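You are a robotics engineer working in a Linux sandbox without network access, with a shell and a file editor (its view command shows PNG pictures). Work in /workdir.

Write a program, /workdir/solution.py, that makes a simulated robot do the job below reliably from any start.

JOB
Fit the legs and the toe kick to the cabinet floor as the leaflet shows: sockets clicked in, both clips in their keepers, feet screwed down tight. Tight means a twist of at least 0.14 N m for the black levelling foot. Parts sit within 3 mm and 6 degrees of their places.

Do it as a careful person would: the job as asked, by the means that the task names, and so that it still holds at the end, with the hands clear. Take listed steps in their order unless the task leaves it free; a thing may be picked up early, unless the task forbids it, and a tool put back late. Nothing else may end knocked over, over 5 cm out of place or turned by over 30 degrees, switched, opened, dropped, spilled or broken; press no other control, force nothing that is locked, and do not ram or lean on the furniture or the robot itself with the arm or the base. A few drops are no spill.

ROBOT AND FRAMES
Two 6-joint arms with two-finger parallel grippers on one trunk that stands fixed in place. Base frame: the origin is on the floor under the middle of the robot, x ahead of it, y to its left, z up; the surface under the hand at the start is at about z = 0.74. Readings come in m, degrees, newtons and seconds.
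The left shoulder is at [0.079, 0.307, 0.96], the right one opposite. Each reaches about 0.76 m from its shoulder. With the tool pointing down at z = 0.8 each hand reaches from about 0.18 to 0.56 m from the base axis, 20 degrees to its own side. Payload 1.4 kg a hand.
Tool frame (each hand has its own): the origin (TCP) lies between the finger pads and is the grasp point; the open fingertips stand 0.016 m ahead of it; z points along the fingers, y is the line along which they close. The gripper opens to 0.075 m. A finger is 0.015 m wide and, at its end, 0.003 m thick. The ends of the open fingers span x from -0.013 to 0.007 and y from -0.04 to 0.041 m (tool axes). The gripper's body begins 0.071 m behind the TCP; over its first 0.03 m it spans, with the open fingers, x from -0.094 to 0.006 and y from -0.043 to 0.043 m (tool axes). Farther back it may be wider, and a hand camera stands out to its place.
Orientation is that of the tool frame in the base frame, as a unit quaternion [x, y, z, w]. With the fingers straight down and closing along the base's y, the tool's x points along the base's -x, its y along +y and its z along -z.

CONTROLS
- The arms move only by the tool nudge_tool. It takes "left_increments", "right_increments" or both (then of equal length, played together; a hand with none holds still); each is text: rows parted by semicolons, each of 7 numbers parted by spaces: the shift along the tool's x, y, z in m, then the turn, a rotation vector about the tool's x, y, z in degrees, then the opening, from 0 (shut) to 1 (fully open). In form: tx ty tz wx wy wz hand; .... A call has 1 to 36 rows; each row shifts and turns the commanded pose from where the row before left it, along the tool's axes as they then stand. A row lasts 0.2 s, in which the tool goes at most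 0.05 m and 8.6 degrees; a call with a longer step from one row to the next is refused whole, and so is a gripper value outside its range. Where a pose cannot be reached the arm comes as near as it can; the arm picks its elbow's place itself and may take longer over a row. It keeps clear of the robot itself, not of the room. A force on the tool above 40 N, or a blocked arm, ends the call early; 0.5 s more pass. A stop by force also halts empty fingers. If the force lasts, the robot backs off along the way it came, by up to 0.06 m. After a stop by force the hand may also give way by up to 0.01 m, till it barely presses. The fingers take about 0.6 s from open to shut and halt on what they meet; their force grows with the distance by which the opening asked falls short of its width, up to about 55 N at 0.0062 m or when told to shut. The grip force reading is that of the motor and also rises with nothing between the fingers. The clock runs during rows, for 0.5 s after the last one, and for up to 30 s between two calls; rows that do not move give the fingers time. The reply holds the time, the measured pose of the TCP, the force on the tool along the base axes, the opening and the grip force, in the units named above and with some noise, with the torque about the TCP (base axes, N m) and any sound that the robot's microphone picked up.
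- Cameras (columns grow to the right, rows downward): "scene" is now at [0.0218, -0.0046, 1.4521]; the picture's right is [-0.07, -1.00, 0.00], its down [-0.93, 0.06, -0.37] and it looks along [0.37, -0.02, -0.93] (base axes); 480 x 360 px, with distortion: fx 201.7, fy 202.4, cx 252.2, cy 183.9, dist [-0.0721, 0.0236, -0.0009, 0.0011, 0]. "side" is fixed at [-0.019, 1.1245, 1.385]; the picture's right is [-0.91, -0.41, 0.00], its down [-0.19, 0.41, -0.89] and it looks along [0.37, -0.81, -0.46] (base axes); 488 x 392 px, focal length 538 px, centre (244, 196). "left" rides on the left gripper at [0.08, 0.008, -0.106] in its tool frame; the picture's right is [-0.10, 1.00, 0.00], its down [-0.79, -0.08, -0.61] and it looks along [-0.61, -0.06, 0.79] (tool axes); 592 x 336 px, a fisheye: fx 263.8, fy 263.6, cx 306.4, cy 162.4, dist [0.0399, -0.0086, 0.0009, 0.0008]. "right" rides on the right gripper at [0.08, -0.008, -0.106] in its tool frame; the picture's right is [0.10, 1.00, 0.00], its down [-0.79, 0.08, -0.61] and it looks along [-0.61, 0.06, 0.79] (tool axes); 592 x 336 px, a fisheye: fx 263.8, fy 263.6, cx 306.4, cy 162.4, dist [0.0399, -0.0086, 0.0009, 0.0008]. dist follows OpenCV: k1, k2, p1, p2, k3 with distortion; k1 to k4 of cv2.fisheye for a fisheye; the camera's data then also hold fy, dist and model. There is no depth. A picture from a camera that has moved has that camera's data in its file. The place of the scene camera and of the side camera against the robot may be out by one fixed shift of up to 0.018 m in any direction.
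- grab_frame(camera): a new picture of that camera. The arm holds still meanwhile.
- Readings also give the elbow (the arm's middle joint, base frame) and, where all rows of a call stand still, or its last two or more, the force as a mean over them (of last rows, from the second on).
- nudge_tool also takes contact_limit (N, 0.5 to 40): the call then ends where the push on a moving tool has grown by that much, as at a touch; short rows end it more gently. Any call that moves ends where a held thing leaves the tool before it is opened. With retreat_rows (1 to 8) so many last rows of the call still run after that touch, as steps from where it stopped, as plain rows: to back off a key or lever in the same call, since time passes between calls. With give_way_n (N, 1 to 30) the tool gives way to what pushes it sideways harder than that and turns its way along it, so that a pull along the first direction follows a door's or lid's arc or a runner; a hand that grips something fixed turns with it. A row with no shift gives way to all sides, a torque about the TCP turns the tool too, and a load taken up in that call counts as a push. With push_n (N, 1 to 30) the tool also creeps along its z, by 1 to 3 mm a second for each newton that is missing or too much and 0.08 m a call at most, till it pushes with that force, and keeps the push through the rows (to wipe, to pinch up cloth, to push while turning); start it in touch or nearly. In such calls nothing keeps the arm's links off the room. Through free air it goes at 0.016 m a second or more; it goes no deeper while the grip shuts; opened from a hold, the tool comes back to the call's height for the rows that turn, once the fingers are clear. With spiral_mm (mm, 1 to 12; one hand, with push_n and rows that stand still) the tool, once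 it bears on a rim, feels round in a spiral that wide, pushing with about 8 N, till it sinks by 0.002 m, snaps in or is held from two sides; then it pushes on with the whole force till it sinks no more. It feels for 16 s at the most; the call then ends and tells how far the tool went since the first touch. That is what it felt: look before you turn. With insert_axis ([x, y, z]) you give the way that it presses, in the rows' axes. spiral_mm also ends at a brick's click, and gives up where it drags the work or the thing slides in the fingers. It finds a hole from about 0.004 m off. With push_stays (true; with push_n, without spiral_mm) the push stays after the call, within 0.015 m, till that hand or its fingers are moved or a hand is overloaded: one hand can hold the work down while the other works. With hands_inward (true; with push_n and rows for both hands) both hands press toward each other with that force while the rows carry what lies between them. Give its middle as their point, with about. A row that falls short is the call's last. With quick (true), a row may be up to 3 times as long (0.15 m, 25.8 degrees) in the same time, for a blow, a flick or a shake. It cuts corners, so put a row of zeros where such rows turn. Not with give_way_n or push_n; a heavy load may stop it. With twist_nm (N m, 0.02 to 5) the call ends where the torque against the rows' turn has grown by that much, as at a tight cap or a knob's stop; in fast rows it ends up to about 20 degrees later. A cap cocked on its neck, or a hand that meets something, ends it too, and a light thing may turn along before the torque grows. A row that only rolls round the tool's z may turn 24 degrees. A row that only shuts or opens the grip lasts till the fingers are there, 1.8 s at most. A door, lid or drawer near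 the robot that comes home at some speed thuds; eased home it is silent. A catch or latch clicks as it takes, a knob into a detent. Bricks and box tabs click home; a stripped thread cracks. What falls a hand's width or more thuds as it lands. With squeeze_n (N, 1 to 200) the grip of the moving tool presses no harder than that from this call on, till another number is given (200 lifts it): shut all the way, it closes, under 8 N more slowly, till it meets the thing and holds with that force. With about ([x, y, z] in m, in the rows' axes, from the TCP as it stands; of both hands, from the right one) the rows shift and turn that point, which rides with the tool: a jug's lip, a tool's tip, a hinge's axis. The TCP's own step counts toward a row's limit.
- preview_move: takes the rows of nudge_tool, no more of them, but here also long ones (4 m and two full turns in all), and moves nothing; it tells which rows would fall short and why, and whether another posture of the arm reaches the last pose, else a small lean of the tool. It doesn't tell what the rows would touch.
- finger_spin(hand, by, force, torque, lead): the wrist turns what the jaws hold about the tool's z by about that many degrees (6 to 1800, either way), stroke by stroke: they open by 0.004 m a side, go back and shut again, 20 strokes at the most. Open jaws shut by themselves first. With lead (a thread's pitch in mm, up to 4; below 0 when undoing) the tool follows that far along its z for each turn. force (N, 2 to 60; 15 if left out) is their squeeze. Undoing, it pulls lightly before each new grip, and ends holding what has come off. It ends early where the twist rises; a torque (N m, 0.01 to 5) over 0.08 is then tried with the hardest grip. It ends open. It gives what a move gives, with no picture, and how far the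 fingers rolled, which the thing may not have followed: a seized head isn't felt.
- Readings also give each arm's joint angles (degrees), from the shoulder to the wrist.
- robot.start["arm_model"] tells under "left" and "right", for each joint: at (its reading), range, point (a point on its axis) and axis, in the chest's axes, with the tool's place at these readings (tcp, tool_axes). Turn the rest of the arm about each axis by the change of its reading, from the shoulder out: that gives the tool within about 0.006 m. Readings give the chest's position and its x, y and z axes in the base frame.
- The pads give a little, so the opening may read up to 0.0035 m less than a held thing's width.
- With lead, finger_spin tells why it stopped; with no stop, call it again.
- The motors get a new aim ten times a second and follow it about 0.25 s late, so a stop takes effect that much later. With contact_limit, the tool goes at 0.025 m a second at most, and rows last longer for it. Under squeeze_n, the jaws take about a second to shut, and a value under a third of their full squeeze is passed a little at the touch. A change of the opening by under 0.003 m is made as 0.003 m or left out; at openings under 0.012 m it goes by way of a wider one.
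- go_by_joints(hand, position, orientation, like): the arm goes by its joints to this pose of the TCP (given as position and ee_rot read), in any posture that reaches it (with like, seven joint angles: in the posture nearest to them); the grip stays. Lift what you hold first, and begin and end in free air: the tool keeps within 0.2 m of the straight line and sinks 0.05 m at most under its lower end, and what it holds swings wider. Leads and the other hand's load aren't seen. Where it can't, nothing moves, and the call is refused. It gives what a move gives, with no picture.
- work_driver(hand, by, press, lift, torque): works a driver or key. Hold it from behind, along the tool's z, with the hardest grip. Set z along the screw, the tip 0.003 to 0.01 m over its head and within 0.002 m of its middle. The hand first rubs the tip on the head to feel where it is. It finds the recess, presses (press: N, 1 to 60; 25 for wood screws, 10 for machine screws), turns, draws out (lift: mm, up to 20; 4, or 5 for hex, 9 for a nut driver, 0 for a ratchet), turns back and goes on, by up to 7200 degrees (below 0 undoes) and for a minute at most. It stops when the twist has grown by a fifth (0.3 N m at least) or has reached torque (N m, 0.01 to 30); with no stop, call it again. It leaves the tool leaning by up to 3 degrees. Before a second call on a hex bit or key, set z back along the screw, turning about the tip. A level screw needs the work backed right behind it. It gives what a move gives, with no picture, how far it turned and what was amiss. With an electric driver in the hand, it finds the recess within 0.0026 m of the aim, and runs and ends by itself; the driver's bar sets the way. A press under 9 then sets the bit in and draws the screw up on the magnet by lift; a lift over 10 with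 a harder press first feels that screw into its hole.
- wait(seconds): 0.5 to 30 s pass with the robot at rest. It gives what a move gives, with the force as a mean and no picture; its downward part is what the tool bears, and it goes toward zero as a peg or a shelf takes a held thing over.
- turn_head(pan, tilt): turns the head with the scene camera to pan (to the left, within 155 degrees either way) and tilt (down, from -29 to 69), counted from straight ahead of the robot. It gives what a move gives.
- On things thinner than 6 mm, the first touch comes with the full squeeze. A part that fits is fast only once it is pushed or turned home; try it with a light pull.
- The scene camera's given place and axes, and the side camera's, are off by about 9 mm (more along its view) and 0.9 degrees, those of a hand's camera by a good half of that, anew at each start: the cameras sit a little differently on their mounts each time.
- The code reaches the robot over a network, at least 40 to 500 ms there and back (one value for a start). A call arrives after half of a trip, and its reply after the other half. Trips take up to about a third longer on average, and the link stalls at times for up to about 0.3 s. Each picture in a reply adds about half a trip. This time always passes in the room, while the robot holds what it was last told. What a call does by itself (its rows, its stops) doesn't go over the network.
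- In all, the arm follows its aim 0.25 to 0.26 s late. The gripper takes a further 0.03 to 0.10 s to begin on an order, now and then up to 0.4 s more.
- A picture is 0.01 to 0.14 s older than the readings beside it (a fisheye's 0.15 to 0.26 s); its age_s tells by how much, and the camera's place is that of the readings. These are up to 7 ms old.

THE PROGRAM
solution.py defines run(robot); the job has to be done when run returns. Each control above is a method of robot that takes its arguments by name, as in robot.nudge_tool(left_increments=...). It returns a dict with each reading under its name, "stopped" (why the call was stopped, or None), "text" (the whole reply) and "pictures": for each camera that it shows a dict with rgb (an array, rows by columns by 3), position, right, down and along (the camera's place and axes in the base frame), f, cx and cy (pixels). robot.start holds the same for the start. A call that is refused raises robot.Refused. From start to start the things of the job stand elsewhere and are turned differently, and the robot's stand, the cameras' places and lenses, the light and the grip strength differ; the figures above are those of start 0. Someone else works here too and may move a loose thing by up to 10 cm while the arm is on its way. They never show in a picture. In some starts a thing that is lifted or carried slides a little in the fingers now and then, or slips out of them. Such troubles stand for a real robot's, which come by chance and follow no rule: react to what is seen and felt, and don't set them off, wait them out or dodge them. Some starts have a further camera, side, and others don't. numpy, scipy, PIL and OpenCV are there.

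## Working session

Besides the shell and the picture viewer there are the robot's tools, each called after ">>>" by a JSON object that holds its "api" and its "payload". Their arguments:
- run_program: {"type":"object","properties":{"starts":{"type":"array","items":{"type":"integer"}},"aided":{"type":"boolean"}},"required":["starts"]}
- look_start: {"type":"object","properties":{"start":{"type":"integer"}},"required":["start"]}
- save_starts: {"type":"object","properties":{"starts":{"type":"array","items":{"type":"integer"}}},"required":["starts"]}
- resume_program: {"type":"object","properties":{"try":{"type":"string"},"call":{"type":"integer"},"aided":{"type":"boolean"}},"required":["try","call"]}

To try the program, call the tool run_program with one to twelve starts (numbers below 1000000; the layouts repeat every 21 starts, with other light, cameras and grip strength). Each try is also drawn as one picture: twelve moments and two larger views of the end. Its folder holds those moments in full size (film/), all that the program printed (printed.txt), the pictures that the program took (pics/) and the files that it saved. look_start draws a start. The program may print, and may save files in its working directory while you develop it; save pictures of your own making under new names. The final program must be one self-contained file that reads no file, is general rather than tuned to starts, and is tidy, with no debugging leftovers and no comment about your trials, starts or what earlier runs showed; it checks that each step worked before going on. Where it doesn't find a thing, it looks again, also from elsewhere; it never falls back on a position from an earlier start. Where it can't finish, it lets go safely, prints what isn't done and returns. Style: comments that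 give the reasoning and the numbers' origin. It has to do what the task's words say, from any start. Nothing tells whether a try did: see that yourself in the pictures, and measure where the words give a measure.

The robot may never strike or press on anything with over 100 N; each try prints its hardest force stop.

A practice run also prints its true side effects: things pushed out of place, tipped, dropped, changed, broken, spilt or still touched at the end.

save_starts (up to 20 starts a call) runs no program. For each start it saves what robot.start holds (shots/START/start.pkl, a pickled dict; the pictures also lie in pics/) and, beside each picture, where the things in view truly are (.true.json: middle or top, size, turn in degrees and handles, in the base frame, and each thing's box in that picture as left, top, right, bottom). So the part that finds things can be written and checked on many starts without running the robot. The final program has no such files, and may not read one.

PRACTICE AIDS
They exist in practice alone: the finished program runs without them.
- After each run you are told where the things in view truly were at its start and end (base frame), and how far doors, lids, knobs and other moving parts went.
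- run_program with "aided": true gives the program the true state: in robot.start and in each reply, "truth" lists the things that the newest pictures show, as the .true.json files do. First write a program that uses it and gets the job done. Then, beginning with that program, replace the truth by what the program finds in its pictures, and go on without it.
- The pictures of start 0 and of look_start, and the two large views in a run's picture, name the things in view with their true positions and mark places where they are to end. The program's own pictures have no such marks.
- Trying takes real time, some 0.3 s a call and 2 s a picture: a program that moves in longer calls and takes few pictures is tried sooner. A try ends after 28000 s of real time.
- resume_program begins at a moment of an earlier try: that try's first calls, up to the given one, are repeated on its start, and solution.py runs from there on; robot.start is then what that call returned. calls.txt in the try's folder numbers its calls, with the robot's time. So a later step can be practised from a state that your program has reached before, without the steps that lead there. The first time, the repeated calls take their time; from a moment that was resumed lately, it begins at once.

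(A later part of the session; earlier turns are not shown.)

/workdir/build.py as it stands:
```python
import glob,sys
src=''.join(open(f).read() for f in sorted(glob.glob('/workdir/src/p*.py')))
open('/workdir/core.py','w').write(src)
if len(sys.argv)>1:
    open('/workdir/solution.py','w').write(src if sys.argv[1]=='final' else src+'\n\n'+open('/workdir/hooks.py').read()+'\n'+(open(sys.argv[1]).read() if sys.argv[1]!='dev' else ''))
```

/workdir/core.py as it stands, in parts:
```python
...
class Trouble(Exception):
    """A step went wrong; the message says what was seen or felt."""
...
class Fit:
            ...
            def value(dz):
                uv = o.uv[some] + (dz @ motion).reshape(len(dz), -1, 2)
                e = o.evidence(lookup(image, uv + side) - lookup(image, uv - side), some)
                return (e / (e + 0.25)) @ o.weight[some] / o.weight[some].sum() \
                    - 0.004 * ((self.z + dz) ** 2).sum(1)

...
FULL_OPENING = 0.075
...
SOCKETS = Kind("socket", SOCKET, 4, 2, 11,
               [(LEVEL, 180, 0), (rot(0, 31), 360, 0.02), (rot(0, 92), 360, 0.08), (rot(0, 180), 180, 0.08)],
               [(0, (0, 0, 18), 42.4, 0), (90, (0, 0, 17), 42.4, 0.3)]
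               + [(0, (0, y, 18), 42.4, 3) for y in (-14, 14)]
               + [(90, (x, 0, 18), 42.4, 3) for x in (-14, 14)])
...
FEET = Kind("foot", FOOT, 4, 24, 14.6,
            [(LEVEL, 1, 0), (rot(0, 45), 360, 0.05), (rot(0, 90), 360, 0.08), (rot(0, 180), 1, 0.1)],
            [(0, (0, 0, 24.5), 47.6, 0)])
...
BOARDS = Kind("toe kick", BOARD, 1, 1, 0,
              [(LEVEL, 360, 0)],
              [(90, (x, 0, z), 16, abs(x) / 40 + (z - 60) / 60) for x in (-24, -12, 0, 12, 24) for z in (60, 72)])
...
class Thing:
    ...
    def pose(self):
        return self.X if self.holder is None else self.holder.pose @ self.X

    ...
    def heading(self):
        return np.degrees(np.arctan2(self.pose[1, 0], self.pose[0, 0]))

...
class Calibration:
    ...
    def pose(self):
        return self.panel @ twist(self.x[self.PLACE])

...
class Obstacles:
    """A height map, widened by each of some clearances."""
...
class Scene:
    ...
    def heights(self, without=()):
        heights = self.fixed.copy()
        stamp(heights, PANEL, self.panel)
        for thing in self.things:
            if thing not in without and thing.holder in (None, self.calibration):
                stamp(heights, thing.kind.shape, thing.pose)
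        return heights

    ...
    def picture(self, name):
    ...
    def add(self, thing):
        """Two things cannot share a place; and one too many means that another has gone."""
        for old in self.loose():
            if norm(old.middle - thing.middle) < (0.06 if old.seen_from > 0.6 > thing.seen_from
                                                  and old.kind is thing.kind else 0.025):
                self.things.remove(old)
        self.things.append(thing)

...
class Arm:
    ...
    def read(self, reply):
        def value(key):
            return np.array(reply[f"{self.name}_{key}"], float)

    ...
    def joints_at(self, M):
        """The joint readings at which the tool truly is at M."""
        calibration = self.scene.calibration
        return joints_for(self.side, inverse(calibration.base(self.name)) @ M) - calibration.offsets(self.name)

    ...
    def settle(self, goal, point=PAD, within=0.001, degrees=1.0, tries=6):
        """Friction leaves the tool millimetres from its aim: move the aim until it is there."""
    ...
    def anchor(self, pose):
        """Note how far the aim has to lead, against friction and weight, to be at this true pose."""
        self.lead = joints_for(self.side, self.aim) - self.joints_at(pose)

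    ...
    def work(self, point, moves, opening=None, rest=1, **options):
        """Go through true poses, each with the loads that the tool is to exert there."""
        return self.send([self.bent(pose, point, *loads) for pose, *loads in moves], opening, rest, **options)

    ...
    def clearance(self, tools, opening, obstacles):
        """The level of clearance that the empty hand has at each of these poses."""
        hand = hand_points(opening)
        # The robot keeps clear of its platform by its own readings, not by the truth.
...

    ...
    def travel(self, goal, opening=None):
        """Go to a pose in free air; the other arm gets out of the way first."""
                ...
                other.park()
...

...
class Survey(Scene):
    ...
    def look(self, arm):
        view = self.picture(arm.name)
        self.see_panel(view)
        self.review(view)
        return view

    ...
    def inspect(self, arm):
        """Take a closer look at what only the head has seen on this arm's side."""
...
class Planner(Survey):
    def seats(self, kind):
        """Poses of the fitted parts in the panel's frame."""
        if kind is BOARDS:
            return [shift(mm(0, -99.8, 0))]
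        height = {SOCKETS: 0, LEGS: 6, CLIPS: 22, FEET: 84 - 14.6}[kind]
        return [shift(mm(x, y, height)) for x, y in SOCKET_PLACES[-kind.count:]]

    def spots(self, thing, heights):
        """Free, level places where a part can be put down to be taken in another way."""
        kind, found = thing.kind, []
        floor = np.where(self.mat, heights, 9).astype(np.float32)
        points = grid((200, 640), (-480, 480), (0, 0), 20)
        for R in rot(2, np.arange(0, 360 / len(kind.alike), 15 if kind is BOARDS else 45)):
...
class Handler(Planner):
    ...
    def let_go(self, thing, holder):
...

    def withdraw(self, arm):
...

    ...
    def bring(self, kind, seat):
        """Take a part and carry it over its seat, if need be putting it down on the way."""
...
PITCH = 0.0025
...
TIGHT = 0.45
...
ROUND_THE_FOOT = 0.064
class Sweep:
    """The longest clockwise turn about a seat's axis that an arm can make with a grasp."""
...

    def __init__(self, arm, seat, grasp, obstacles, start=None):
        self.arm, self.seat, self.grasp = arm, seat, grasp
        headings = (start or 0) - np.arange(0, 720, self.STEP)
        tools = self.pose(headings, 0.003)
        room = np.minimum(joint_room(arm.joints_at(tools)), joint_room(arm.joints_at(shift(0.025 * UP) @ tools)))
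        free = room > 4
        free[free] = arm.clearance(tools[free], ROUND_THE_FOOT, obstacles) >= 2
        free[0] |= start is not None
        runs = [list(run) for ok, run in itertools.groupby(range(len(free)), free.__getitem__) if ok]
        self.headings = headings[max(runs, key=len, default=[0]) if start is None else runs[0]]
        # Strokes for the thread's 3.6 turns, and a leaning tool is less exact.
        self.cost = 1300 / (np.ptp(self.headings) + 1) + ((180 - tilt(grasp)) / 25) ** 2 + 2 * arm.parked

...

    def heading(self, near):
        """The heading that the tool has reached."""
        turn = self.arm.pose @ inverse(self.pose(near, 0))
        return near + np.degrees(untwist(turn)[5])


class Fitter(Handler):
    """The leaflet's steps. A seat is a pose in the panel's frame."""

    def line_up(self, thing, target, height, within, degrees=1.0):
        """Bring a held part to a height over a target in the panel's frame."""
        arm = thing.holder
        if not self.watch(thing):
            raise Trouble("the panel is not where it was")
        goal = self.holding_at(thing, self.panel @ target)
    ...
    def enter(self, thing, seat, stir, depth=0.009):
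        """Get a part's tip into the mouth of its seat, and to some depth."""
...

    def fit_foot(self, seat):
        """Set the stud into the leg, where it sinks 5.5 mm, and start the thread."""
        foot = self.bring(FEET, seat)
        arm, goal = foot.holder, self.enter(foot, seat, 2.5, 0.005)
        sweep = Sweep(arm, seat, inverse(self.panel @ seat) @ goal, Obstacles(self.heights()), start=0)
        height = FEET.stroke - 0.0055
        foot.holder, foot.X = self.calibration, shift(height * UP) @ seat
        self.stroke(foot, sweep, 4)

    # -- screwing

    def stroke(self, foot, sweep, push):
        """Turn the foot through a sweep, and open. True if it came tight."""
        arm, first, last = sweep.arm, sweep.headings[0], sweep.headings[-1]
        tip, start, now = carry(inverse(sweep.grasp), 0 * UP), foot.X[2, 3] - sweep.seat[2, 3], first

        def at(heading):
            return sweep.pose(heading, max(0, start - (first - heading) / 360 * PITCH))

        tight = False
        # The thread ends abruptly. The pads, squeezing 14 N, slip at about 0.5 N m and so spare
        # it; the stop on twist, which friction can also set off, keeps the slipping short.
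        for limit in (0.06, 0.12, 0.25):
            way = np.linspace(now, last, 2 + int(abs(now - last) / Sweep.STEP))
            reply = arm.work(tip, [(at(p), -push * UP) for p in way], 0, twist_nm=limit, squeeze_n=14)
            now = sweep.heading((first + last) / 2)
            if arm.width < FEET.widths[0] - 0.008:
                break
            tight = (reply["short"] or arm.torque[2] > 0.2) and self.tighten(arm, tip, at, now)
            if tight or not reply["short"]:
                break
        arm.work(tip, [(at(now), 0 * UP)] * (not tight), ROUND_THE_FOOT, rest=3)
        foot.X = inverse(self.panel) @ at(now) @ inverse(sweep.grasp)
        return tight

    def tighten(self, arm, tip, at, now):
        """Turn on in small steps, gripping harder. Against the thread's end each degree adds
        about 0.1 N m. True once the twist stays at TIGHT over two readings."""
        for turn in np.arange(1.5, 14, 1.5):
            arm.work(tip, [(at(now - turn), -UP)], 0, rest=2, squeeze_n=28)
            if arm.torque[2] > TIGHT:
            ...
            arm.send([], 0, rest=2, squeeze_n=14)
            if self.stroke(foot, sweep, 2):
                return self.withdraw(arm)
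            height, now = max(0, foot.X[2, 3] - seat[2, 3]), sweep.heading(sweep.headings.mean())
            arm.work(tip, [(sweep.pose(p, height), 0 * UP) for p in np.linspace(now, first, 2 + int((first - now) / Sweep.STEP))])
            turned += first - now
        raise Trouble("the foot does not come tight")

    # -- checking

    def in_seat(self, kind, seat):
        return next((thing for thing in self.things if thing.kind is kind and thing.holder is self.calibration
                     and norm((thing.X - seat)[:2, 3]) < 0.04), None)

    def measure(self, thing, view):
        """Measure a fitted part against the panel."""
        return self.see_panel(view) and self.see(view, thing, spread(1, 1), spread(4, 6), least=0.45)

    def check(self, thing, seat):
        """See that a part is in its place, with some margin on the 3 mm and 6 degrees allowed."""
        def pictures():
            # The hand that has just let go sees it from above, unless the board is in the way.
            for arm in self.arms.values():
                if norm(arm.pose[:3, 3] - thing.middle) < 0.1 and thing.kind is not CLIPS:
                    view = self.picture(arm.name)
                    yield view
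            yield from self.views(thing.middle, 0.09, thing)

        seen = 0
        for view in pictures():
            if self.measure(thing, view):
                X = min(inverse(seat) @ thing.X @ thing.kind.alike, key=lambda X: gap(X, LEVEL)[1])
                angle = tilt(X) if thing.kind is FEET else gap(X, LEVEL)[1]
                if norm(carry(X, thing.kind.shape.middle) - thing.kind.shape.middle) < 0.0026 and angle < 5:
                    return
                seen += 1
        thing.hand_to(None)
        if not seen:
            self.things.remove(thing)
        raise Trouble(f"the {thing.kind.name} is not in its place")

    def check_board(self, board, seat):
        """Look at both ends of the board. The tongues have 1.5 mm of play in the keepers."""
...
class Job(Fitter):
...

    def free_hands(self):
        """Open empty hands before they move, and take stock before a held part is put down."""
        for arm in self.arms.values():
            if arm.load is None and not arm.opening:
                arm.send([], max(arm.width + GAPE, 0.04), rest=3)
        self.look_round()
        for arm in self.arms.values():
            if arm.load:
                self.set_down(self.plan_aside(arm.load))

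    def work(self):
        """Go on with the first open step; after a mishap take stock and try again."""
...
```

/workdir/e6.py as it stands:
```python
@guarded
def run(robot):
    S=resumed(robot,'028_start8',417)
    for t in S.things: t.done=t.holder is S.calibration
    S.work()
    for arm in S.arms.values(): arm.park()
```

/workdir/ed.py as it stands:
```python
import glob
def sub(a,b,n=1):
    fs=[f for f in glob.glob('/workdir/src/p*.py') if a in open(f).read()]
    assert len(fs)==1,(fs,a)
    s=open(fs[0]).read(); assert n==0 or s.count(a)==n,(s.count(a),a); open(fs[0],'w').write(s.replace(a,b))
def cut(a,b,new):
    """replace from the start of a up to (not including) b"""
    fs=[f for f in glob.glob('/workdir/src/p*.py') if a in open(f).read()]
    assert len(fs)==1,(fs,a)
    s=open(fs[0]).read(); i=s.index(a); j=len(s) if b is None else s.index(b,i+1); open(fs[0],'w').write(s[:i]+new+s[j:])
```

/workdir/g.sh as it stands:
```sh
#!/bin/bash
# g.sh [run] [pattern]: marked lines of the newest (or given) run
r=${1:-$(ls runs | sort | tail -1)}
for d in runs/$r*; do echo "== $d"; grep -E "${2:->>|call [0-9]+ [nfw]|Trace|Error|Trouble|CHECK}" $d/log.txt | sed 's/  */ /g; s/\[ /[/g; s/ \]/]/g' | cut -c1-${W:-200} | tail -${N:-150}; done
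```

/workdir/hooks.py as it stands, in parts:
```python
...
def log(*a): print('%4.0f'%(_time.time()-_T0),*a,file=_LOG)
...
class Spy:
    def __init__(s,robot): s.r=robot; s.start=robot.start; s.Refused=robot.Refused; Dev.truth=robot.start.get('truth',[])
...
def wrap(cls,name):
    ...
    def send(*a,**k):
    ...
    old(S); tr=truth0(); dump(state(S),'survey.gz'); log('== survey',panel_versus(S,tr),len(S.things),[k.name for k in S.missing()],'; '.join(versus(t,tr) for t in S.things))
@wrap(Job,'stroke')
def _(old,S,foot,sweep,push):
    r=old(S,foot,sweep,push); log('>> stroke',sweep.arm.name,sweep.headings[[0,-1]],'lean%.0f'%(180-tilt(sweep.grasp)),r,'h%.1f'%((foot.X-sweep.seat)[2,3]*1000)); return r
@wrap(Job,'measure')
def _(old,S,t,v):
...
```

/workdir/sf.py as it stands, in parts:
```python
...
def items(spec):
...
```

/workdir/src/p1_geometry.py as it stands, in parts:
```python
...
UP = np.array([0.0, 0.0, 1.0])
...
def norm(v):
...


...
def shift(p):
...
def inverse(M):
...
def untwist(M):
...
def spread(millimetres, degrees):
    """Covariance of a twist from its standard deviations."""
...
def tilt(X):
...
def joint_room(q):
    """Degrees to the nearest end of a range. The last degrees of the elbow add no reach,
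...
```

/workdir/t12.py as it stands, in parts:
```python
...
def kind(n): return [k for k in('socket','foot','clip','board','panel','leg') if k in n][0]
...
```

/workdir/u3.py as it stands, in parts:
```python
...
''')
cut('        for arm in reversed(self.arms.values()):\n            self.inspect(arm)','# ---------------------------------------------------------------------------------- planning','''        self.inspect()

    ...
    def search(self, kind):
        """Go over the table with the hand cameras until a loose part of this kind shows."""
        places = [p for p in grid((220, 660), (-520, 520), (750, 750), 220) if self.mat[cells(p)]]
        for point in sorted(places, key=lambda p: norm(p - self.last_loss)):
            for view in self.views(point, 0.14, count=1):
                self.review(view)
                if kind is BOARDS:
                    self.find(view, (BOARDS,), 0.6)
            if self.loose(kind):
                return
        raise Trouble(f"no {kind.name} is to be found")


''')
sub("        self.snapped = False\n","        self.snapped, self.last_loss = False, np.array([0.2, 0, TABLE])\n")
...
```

```bash
cd /workdir && cp src/p9_job.py /tmp/p9_new.py && cp src_v1/p*.py src/ && rm src/p9_job.py && python3 - <<'E'
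s=open('/workdir/u3.py').read()
s=s.replace(",'# ---------------------------------------------------------------------------------- planning','''        self.inspect()",",None,'''        self.inspect()")
s=s.replace('''        raise Trouble(f"no {kind.name} is to be found")


\'\'\')''','''        raise Trouble(f"no {kind.name} is to be found")
\'\'\')''')
open('/workdir/u3.py','w').write(s)
E
python3 u3.py; cp /tmp/p9_new.py src/p9_job.py; python3 build.py e6.py;  python3 -c "import core"; python3 tp.py 019_start8
cat > lint.py <<'E'
# crude check: names that are read but never bound, attributes never set, unused top-level names, long lines
import ast,builtins,sys,re
src=open('/workdir/core.py').read(); T=ast.parse(src)
bound=set(dir(builtins)); read={}
for n in ast.walk(T):
    if isinstance(n,ast.Name): (bound.add(n.id) if isinstance(n.ctx,ast.Store) else read.setdefault(n.id,n.lineno))
    elif isinstance(n,(ast.FunctionDef,ast.ClassDef)): bound.add(n.name)
    elif isinstance(n,ast.arg): bound.add(n.arg)
    elif isinstance(n,ast.alias): bound.add((n.asname or n.name).split('.')[0])
    elif isinstance(n,ast.ExceptHandler): bound.add(n.name)
print('unbound',[(k,v) for k,v in read.items() if k not in bound])
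defs={n.name for n in ast.walk(T) if isinstance(n,(ast.FunctionDef,ast.ClassDef))}|{t.id for n in T.body if isinstance(n,ast.Assign) for x in n.targets for t in ast.walk(x) if isinstance(t,ast.Name)}
sets={n.attr for n in ast.walk(T) if isinstance(n,ast.Attribute) and isinstance(n.ctx,ast.Store)}
gets={n.attr for n in ast.walk(T) if isinstance(n,ast.Attribute) and isinstance(n.ctx,ast.Load)}
print('unused',sorted(d for d in defs|sets if d not in read and d not in gets and not d.startswith('__')))
own={n.attr for n in ast.walk(T) if isinstance(n,ast.Attribute) and isinstance(n.value,ast.Name) and n.value.id in('self','arm','thing','move','view','kind','sweep','fit','foot','board','clip')}
print('no such attr',sorted(a for a in own if a not in sets|defs|bound))
print('long',[i+1 for i,l in enumerate(src.split('\n')) if len(l)>int(sys.argv[1] if len(sys.argv)>1 else 125)], 'lines',src.count('\n'))
E
python3 lint.py
```

```text
===== 019_start8 [403.1  42.5] -87.77236930577169
   0 plan socket [ 379 -237  759] right c2.1 g10 w0.0 lean8 room23 roll-10 -> lean7 room20 roll-23 [488 -84 758] final 0.1s
   0 plan socket [ 223 -354  756] right c9.5 g6 w0.0 lean23 room14 roll-39 -> lean22 room23 roll-75 [380  20 769] STAGE 0.3s
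   0 plan socket [380  20 775] left c1.9 g10 w0.0 lean8 room28 roll-3 -> lean7 room26 roll19 [478 175 758] final 0.0s
socket [48 18] r c9.5 w0 lean23 room14 roll-39 -> lean22 room23 roll-75 at [38  2] | l c1.9 w0 lean8 room28 roll-3 -> lean7 room26 roll19 0.4s
   0 plan socket [ 489 -410  761] right c1.8 g9 w0.0 lean1 room25 roll-67 -> lean0 room31 roll-29 [363 -89 758] final 0.0s
   0 plan socket [ 340 -400  758] right c4.4 g51 w0.3 lean23 room14 roll-23 -> lean22 room15 roll34 [353 171 758] final 0.0s
   1 plan leg [ 313 -309  780] right c2.4 g121 w0.0 lean8 room16 roll-9 -> lean7 room18 roll6 [488 -84 764] final 0.1s
   1 plan leg [486 282 777] left c2.0 g265 w0.0 lean7 room26 roll-10 -> lean7 room24 roll5 [478 175 764] final 0.1s
   1 plan leg [ 580 -436  780] right c3.0 g218 w0.0 lean15 room12 roll0 -> lean15 room26 roll28 [363 -89 764] final 0.0s
   1 plan leg [654 297 779] left c5.6 g76 w0.0 lean30 room12 roll5 -> lean30 room18 roll-52 [353 171 764] final 0.2s
toe kick [30  4] FAIL no toe kick can be taken | [207.9  35.4 781.2] 0.0s
   1 plan clip [480 544 752] left c4.3 g289 w0.0 lean14 room20 roll-56 -> lean15 room20 roll55 [363 -89 780] final 0.0s
   2 plan clip [ 649 -284  750] right c11.0 g475 w0.5 lean30 room10 roll-36 -> lean30 room24 roll33 [460  60 758] STAGE 0.6s
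   2 plan clip [452  52 768] left c3.1 g287 w0.0 lean0 room20 roll72 -> lean0 room27 roll24 [353 171 780] final 0.0s
clip [35 17] r c11.0 w0 lean30 room10 roll-36 -> lean30 room24 roll33 at [46  6] | l c3.1 w0 lean0 room20 roll72 -> lean0 room27 roll24 0.6s
   2 plan foot [570 293 750] left c5.5 g28 w0.0 lean28 room28 roll3 -> lean30 room15 roll1 [488 -84 827] final 0.1s
   2 plan foot [296 298 756] left c2.6 g23 w0.0 lean5 room19 roll25 -> lean7 room25 roll-92 [478 175 827] final 0.1s
   2 plan foot [582 142 753] left c4.0 g22 w0.0 lean15 room9 roll-109 -> lean15 room18 roll-100 [363 -89 828] final 0.0s
unbound []
unused ['done', 'strained']
no such attr []
long [2090] lines 2197
```

>>> {"api": "resume_program", "payload": {"try": "028_start8", "call": 417, "aided": true}}

```text
start 8: the program ran to its end; ended at 1751 s after 354 calls; force stops 0; side effects: none; picture: runs/030_start8/film.png
truly, at the start (base frame, m): cabinet floor panel middle [0.403, 0.046, 0.749], turned -87.0 degrees; grey cabinet leg middle [0.653, 0.304, 0.779], turned 82.0 degrees; grey cabinet leg middle [0.483, 0.287, 0.779], turned 0.0 degrees; grey cabinet leg middle [0.315, -0.308, 0.779], turned -42.0 degrees; grey cabinet leg middle [0.583, -0.434, 0.779], turned -74.0 degrees; blue toe kick clip middle [0.476, 0.552, 0.75], turned -121.0 degrees; blue toe kick clip middle [0.653, -0.281, 0.75], turned -158.0 degrees; brown toe kick board middle [0.207, 0.035, 0.782], turned 92.0 degrees; black leg socket middle [0.344, -0.399, 0.756], turned -43.0 degrees; black levelling foot middle [0.408, 0.413, 0.76], turned -31.0 degrees; black leg socket middle [0.38, -0.235, 0.759], turned -90.0 degrees; black levelling foot middle [0.565, 0.298, 0.755], turned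 109.0 degrees; black leg socket middle [0.235, -0.357, 0.756], turned -167.0 degrees; black levelling foot middle [0.293, 0.301, 0.755], turned -144.0 degrees; black leg socket middle [0.493, -0.409, 0.756], turned 3.0 degrees; black levelling foot middle [0.581, 0.148, 0.755], turned 26.0 degrees
truly, at the end (base frame, m): cabinet floor panel middle [0.403, 0.046, 0.749], turned -87.0 degrees; grey cabinet leg middle [0.351, 0.174, 0.803], turned 3.0 degrees; grey cabinet leg middle [0.476, 0.18, 0.803], turned 3.0 degrees; grey cabinet leg middle [0.488, -0.08, 0.803], turned 3.0 degrees; grey cabinet leg middle [0.364, -0.087, 0.803], turned 93.0 degrees; blue toe kick clip middle [0.34, 0.173, 0.79], turned -89.0 degrees; blue toe kick clip middle [0.353, -0.087, 0.79], turned -88.0 degrees; brown toe kick board middle [0.309, 0.043, 0.8], turned -87.0 degrees; black leg socket middle [0.476, 0.179, 0.764], turned -87.0 degrees; black levelling foot middle [0.351, 0.174, 0.843], turned -74.0 degrees; black leg socket middle [0.489, -0.08, 0.764], turned -87.0 degrees; black levelling foot middle [0.488, -0.08, 0.843], turned 67.0 degrees; black leg socket middle [0.352, 0.173, 0.764], turned 93.0 degrees; black levelling foot middle [0.476, 0.18, 0.843], turned 55.0 degrees; black leg socket middle [0.364, -0.086, 0.764], turned 93.0 degrees; black levelling foot middle [0.364, -0.087, 0.843], turned -2.0 degrees
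```

```bash
cd /workdir && W=170 ./g.sh 030 '>> (stroke|measure|watch)|call [0-9]+ [nfw]|Trace|Error|!!|==' 
```

```text
== runs/030_start8
 0 == STEP foot [488. -84.] call 417 t0 cpu1
 18 >> watch 2 q0.50 [-3.2 -2.7 41.] [1.1 -0.8 0.2] TRUE [-1.5 -2.5 43.1] y4 t0
 22 >> watch 3 q0.64 [-1. -2. 20.2] [-0.4 -0. -0.] TRUE [0.6 -0.6 22.1] y4 t2
 38 >> stroke left [0. -22.5] lean28 False h9.0
 46 >> measure 4 True q0.81 [1.8 1.9 9.4] [-1.6 1. -6.2] TRUE [-0.4 0.4 10.1] y-2 t0
 60 >> stroke right [-45. -270.] lean8 False h7.8
 64 >> measure 5 True q0.81 [1.1 1.3 8.1] [-2. 1.4 0.9] TRUE [-0.4 0.4 8.1] y-0 t0
 78 >> stroke right [-45. -270.] lean8 False h6.5
 81 >> measure 6 True q0.80 [1.2 1.4 6.5] [-1.7 0.9 1.9] TRUE [-0.4 0.4 6.1] y2 t0
 93 call 469 nudge_tool {'twist_nm': 0.06, 'squeeze_n': 14} stopped in row 26 (right hand): the torque grew by the amount asked; the commanded pose is now the measured on
 109 >> stroke right [-45. -270.] lean8 False h5.0
 113 >> measure 7 True q0.81 [1.2 1.5 5.4] [-1.8 1.2 3.4] TRUE [-0.4 0.4 5.1] y6 t0
 127 >> stroke right [-45. -270.] lean8 False h3.9
 130 >> measure 8 True q0.81 [1.6 1.6 3.5] [-1.6 1.2 0.3] TRUE [-0.4 0.4 3.1] y6 t0
 142 >> stroke right [-45. -270.] lean8 False h1.9
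 145 >> measure 9 True q0.80 [1.5 1.6 2.2] [-1.8 1.1 1.8] TRUE [-0.4 0.4 2.1] y-6 t0
 159 >> stroke right [-45. -270.] lean8 False h0.6
 163 >> measure 10 True q0.81 [1.3 1.4 -0.] [-1.4 1. 1.9] TRUE [-0.4 0.4 0.1] y-4 t0
 170 call 507 nudge_tool {'twist_nm': 0.06, 'squeeze_n': 14} stopped in row 17 (right hand): the torque grew by the amount asked; the commanded pose is now the measured o
 179 >> stroke right [-45. -270.] lean8 True h0.0
 181 >> measure 11 True q0.82 [0.6 -1.4 0.9] [0.7 0.8 7.3] TRUE [-0.4 0.4 0.1] y4 t0
 181 == result foot True [0.6 -1.4 0.9] [0.7 0.8 7.3] TRUE [-0.4 0.4 0.1] y4 t0
 181 == STEP foot [478. 176.] call 517 t1081 cpu7
 195 >> watch 13 q0.45 [-0.3 -6.9 39.4] [0.3 -0.5 0.7] TRUE [-0. -9.3 41.1] y6 t0
 198 >> watch 14 q0.75 [2.5 0. 21.] [-0.6 -1.4 -0.1] TRUE [2.3 -1.4 24.1] y6 t0
 212 >> stroke left [0. -15.] lean8 False h9.0
 217 >> measure 15 True q0.76 [0.8 0.8 8.7] [-0.3 0.8 1.2] TRUE [-0.6 -0.2 10.1] y-8 t0
 232 >> stroke left [-82.5 -315.] lean0 False h7.1
 236 >> measure 16 True q0.80 [2.4 0.4 7.6] [-0.5 1.4 1.5] TRUE [0.3 -1.3 8.1] y2 t0
 248 >> stroke left [-82.5 -315.] lean0 False h6.0
 252 >> measure 17 True q0.82 [2. 0.6 6.] [-0. 1.1 2.1] TRUE [0.3 -1.3 6.1] y-4 t0
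 271 >> stroke left [-82.5 -315.] lean0 False h4.4
 275 >> measure 18 True q0.79 [2. 0.5 4.2] [-0.4 1.3 1.1] TRUE [0.3 -1.3 5.1] y6 t0
 290 >> stroke left [-82.5 -315.] lean0 False h2.6
 294 >> measure 19 True q0.81 [1.8 0.3 2.8] [-0.8 1.1 2.1] TRUE [0.3 -1.3 3.1] y0 t0
 305 >> stroke left [-82.5 -315.] lean0 False h1.2
 308 >> measure 20 True q0.81 [2.4 0.3 1.] [-0.3 1.6 2.4] TRUE [0.3 -1.3 2.1] y-4 t0
 320 >> stroke left [-82.5 -315.] lean0 False h0.0
 324 >> measure 21 True q0.80 [2.4 0.3 -0.4] [-0.7 1.3 1.9] TRUE [0.3 -1.3 0.1] y6 t0
 344 >> stroke left [-82.5 -315.] lean0 True h0.0
 346 >> measure 22 True q0.79 [-0.4 1. 0.3] [-1.3 -0.4 4.] TRUE [-0.7 -1.2 0.1] y-8 t0
 346 == result foot True [-0.4 1. 0.3] [-1.3 -0.4 4.] TRUE [-0.7 -1.2 0.1] y-8 t0
 346 == STEP foot [364. -89.] call 594 t1294 cpu11
 357 >> watch 24 q0.57 [1.1 -8.3 37.8] [-3.4 0.3 -1.5] TRUE [1.7 -9.8 37.1] y-6 t1
 362 >> watch 25 q0.75 [-2.1 -0. 21.] [0.7 0.3 0.2] TRUE [-1.9 -1.6 21.1] y-4 t3
 378 >> stroke left [0. -7.5] lean17 False h9.0
 386 >> measure 26 True q0.72 [-0.1 1.6 10.4] [-2.4 1. 7.4] TRUE [0.2 0.3 10.1] y4 t0
 396 call 628 nudge_tool {'twist_nm': 0.06, 'squeeze_n': 14} stopped in row 23 (right hand): the torque grew by the amount asked; the commanded pose is now the measured o
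 416 >> stroke right [-30. -270.] lean8 False h8.8
 422 >> measure 27 True q0.71 [1.3 2. 8.6] [-1.7 -0.7 1.4] TRUE [0.2 0.3 8.1] y-8 t0
 438 >> stroke right [-30. -270.] lean8 False h7.0
 445 >> measure 28 True q0.80 [1.2 2.8 7.3] [-0.7 -0.6 1.9] TRUE [0.2 0.3 6.1] y-2 t0
 460 >> stroke right [-30. -270.] lean8 False h5.6
 466 >> measure 29 True q0.75 [1.2 2.7 5.5] [-0.8 -0.2 1.8] TRUE [0.2 0.3 5.1] y0 t0
 480 >> stroke right [-30. -270.] lean8 False h3.9
 486 >> measure 30 True q0.81 [1.2 2.8 4.1] [-0.6 0. 1.8] TRUE [0.2 0.3 3.1] y4 t0
 503 >> stroke right [-30. -270.] lean8 False h2.4
 508 >> measure 31 True q0.80 [1.1 3.1 2.2] [-0.4 0.2 1.] TRUE [0.2 0.3 1.1] y-8 t0
 522 >> stroke right [-30. -270.] lean8 False h0.6
 528 >> measure 32 True q0.80 [1.4 2.9 0.5] [-0.6 0.2 2.7] TRUE [1.2 0.2 0.1] y-2 t0
 546 >> stroke right [-30. -270.] lean8 True h0.0
 548 >> measure 33 True q0.78 [-1. 0.7 1.7] [0. -1. 2.2] TRUE [1.2 0.2 0.1] y-4 t0
 548 == result foot True [-1. 0.7 1.7] [0. -1. 2.2] TRUE [1.2 0.2 0.1] y-4 t0
 548 == STEP foot [353. 171.] call 685 t1532 cpu15
 559 >> watch 35 q0.78 [1.2 -8.1 37.7] [1.5 0.2 -0.8] TRUE [1.5 -9.4 38.1] y-2 t1
 561 >> watch 36 q0.76 [-0.3 -0.5 20.6] [0.7 0.9 -0.1] TRUE [0.9 -1.4 21.1] y-2 t1
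 578 >> stroke left [0. -112.5] lean2 False h8.3
 583 >> measure 37 True q0.76 [1.5 1.2 9.7] [0.2 1.1 -6.6] TRUE [-0.1 -0.4 9.1] y-8 t0
 598 >> stroke left [-82.5 -330.] lean8 False h8.0
 601 >> measure 38 True q0.77 [2.5 1. 8.] [-0.2 1. 1.7] TRUE [0.9 -0.4 7.1] y2 t0
 616 >> stroke left [-82.5 -330.] lean8 False h6.3
 619 >> measure 39 True q0.78 [2.4 1. 6.2] [-0.6 0.3 1.6] TRUE [0.9 -0.4 6.1] y-2 t0
 629 call 728 nudge_tool {'twist_nm': 0.06, 'squeeze_n': 14} stopped in row 22 (left hand): the torque grew by the amount asked; the commanded pose is now the measured on
 649 >> stroke left [-82.5 -330.] lean8 False h4.5
 655 >> measure 40 True q0.78 [1.9 1.1 4.6] [-0.2 0.7 4.] TRUE [-0.1 -1.4 4.1] y-4 t0
 670 >> stroke left [-82.5 -330.] lean8 False h2.8
 678 >> measure 41 True q0.75 [2. 1.1 2.7] [-0.4 0.8 0.4] TRUE [0.9 -0.4 2.1] y-8 t0
 694 >> stroke left [-82.5 -330.] lean8 False h1.0
 699 >> measure 42 True q0.79 [2.4 0.9 1.5] [-0.4 0.1 1.3] TRUE [-0.1 -1.4 0.1] y2 t0
 720 >> stroke left [-82.5 -330.] lean8 True h-0.0
 722 >> measure 43 True q0.70 [1.1 -0.8 2.] [-7.7 -3.4 4.5] TRUE [-0.1 -1.4 0.1] y-2 t0
 725 >> measure 44 True q0.73 [-0.1 -2.4 1.5] [-4.7 -0.2 4.4] TRUE [-0.1 -1.4 0.1] y-2 t0
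 725 == result foot True [-0.1 -2.4 1.5] [-4.7 -0.2 4.4] TRUE [-0.1 -1.4 0.1] y-2 t0
```

```bash
cd /workdir && cat > u4.py <<'E'
from ed import *
cut('    def __init__(self, arm, seat, grasp, obstacles, start=None):','        # Strokes for the thread','''    def __init__(self, arm, seat, grasp, obstacles):
        self.arm, self.seat, self.grasp = arm, seat, grasp
        self.tip = inverse(grasp)[:3, 3]
        headings = -np.arange(0, 720, self.STEP)
        tools = self.pose(headings, 0)
        free = np.minimum(*(joint_room(arm.joints_at(self.pose(headings, h))) for h in (0, 0.04))) > 4
        free[free] = arm.clearance(tools[free], ROUND_THE_FOOT, obstacles) >= 2
        runs = [list(run) for ok, run in itertools.groupby(range(len(free)), free.__getitem__) if ok]
        self.headings = headings[max(runs, key=len, default=[0])]
''')
cut('    def heading(self, near):','class Fitter','''    def way(self, start, end):
        return np.linspace(start, end, 2 + int(abs(end - start) / self.STEP))

    def reached(self):
        """The heading at which the tool is now."""
        middle = self.headings.mean()
        return middle + np.degrees(untwist(self.arm.pose @ inverse(self.pose(middle, 0)))[5])


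''')
cut('    def fit_foot(self, seat):','    # -- checking','''    def fit_foot(self, seat):
        """Stand the stud in the leg, where it sinks 5 mm before it meets the thread."""
        foot = self.bring(FEET, seat)
        self.enter(foot, seat, 2.5, 0.005)
        foot.holder.send([shift(0.001 * UP) @ foot.holder.aim])
        self.let_go(foot, self.calibration)
        foot.X = seat @ shift((FEET.stroke - 0.005) * UP)

    # -- screwing

    def screw_down(self, foot, seat):
        """Turn the foot down stroke by stroke, with the arm and grasp that sweep farthest."""
        obstacles = Obstacles(self.heights([foot]))
        sweep = min((Sweep(arm, seat, grasp, obstacles) for arm in self.arms.values()
                     for grasp in FEET.grasps[tilt(FEET.grasps) > 125]), key=lambda sweep: sweep.cost)
        arm, first, height = sweep.arm, sweep.headings[0], (foot.X - seat)[2, 3]
        if len(sweep.headings) < 3:
            raise Trouble("no hand can turn the foot")
        arm.travel(sweep.pose(first, 0.04), FULL_OPENING)
        view = self.picture(arm.name)
        if not self.measure(foot, view) or norm((foot.X - seat)[:2, 3]) > 0.006:
            self.check(foot, seat @ shift(height * UP), 0.006, 12)
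        arm.settle(sweep.pose(first, height + 0.018), sweep.tip, 0.002, 2, tries=2)
        unseen = 360
        for _ in range(int(2400 / np.ptp(sweep.headings))):
            arm.settle(sweep.pose(first, height), sweep.tip, tries=3)
            if unseen > 180:
                # A look now and then tells whether the thread draws the foot down as it should.
                height, unseen = self.foot_height(foot, sweep, height), 0
                arm.settle(sweep.pose(first, height), sweep.tip, tries=2)
            arm.anchor(sweep.pose(first, height))
            tight, now, height = self.stroke(sweep, height)
            if tight:
                height = self.foot_height(foot, sweep, height)
                self.withdraw(arm)
                if height > 0.0025:
                    raise Trouble("the foot jams before it is down")
                return
            arm.work(sweep.tip, [(sweep.pose(p, height), 0 * UP) for p in sweep.way(now, first)])
            unseen += first - now
        raise Trouble("the foot does not come tight")

    def foot_height(self, foot, sweep, expected):
        """How far the foot stands above its seat, seen from between the open fingers."""
        foot.X, foot.cov = sweep.seat @ shift(expected * UP), spread((1.5, 1.5, 0.5), (0.5, 0.5, 0))
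        self.measure(foot, self.picture(sweep.arm.name))
        return max(0, (foot.X - sweep.seat)[2, 3])

    def stroke(self, sweep, height):
        """Grip, turn and open. Whether the foot came tight, and the heading and height reached."""
        arm, first, now = sweep.arm, sweep.headings[0], sweep.headings[0]

        def sunk(heading):
            return max(0, height - (first - heading) / 360 * PITCH)

        def turn(headings, push, **options):
            return arm.work(sweep.tip, [(sweep.pose(p, sunk(p)), -push * UP) for p in headings], **options)

        def tighten():
            """Against the thread's end each further degree adds about 0.1 N m."""
            for more in np.arange(1.5, 14, 1.5):
                turn([now - more], 1, rest=2, squeeze_n=28)
                if arm.torque[2] > TIGHT and arm.send([], rest=3) and arm.torque[2] > TIGHT:
                    return True
            return False

        # The thread ends abruptly. The pads, squeezing 14 N, slip at about 0.5 N m and so spare
        # it; the stop on twist, which friction can also set off, keeps the slipping short.
        arm.send([], 0, rest=2, squeeze_n=14)
        tight = False
        for limit in (0.07, 0.14, 0.25):
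            if abs(arm.width - FEET.widths[0]) > 0.005:
                break
            stopped = turn(sweep.way(now, sweep.headings[-1]), 2, twist_nm=limit)["short"]
            now = sweep.reached()
            tight = (stopped or arm.torque[2] > 0.2) and tighten()
            now = sweep.reached()
            if tight or not stopped:
                break
            arm.send([], rest=1, squeeze_n=14)
        # The fingers open while they still twist, so that nothing turns the foot back.
        arm.send([], ROUND_THE_FOOT, rest=3)
        return tight, now, sunk(now)

''')
sub('''    def check(self, thing, seat):
        """See that a part is in its place, with some margin on the 3 mm and 6 degrees allowed."""''','''    def check(self, thing, seat, within, degrees):
        """See that a part is in its place; if it is not, it counts as loose again."""''')
sub('''                    view = self.picture(arm.name)
                    yield view
            yield from''','''                    yield self.picture(arm.name)
            yield from''')
sub("< 0.0026 and angle < 5:","< within and angle < degrees:")
cut('''        if kind is BOARDS:
            return self.check_board''','    def free_hands','''        if kind is BOARDS:
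            return self.check_board(thing, seat)
        if kind is FEET:
            self.screw_down(thing, seat)
        else:
            # The job allows 3 mm and 6 degrees. A socket that has clicked can be nowhere else.
            self.check(thing, seat, *((0.005, 8) if kind is SOCKETS else (0.0027, 5)))
        thing.done = True

''')
E
python3 u4.py; python3 - <<'E'
s=open('/workdir/hooks.py').read()
i=s.index("@wrap(Job,'stroke')"); j=s.index("@wrap(Job,'measure')")
s=s[:i]+'''@wrap(Job,'stroke')
def _(old,S,sweep,h):
    r=old(S,sweep,h); log('>> stroke',sweep.arm.name,sweep.headings[[0,-1]],'lean%.0f'%(180-tilt(sweep.grasp)),r[0],'%.0f h%.1f'%(r[1],r[2]*1000)); return r
'''+s[j:]
open('/workdir/hooks.py','w').write(s)
E
python3 build.py dev; python3 lint.py
```

```text
unbound []
unused ['done', 'strained']
no such attr []
long [] lines 2204
```

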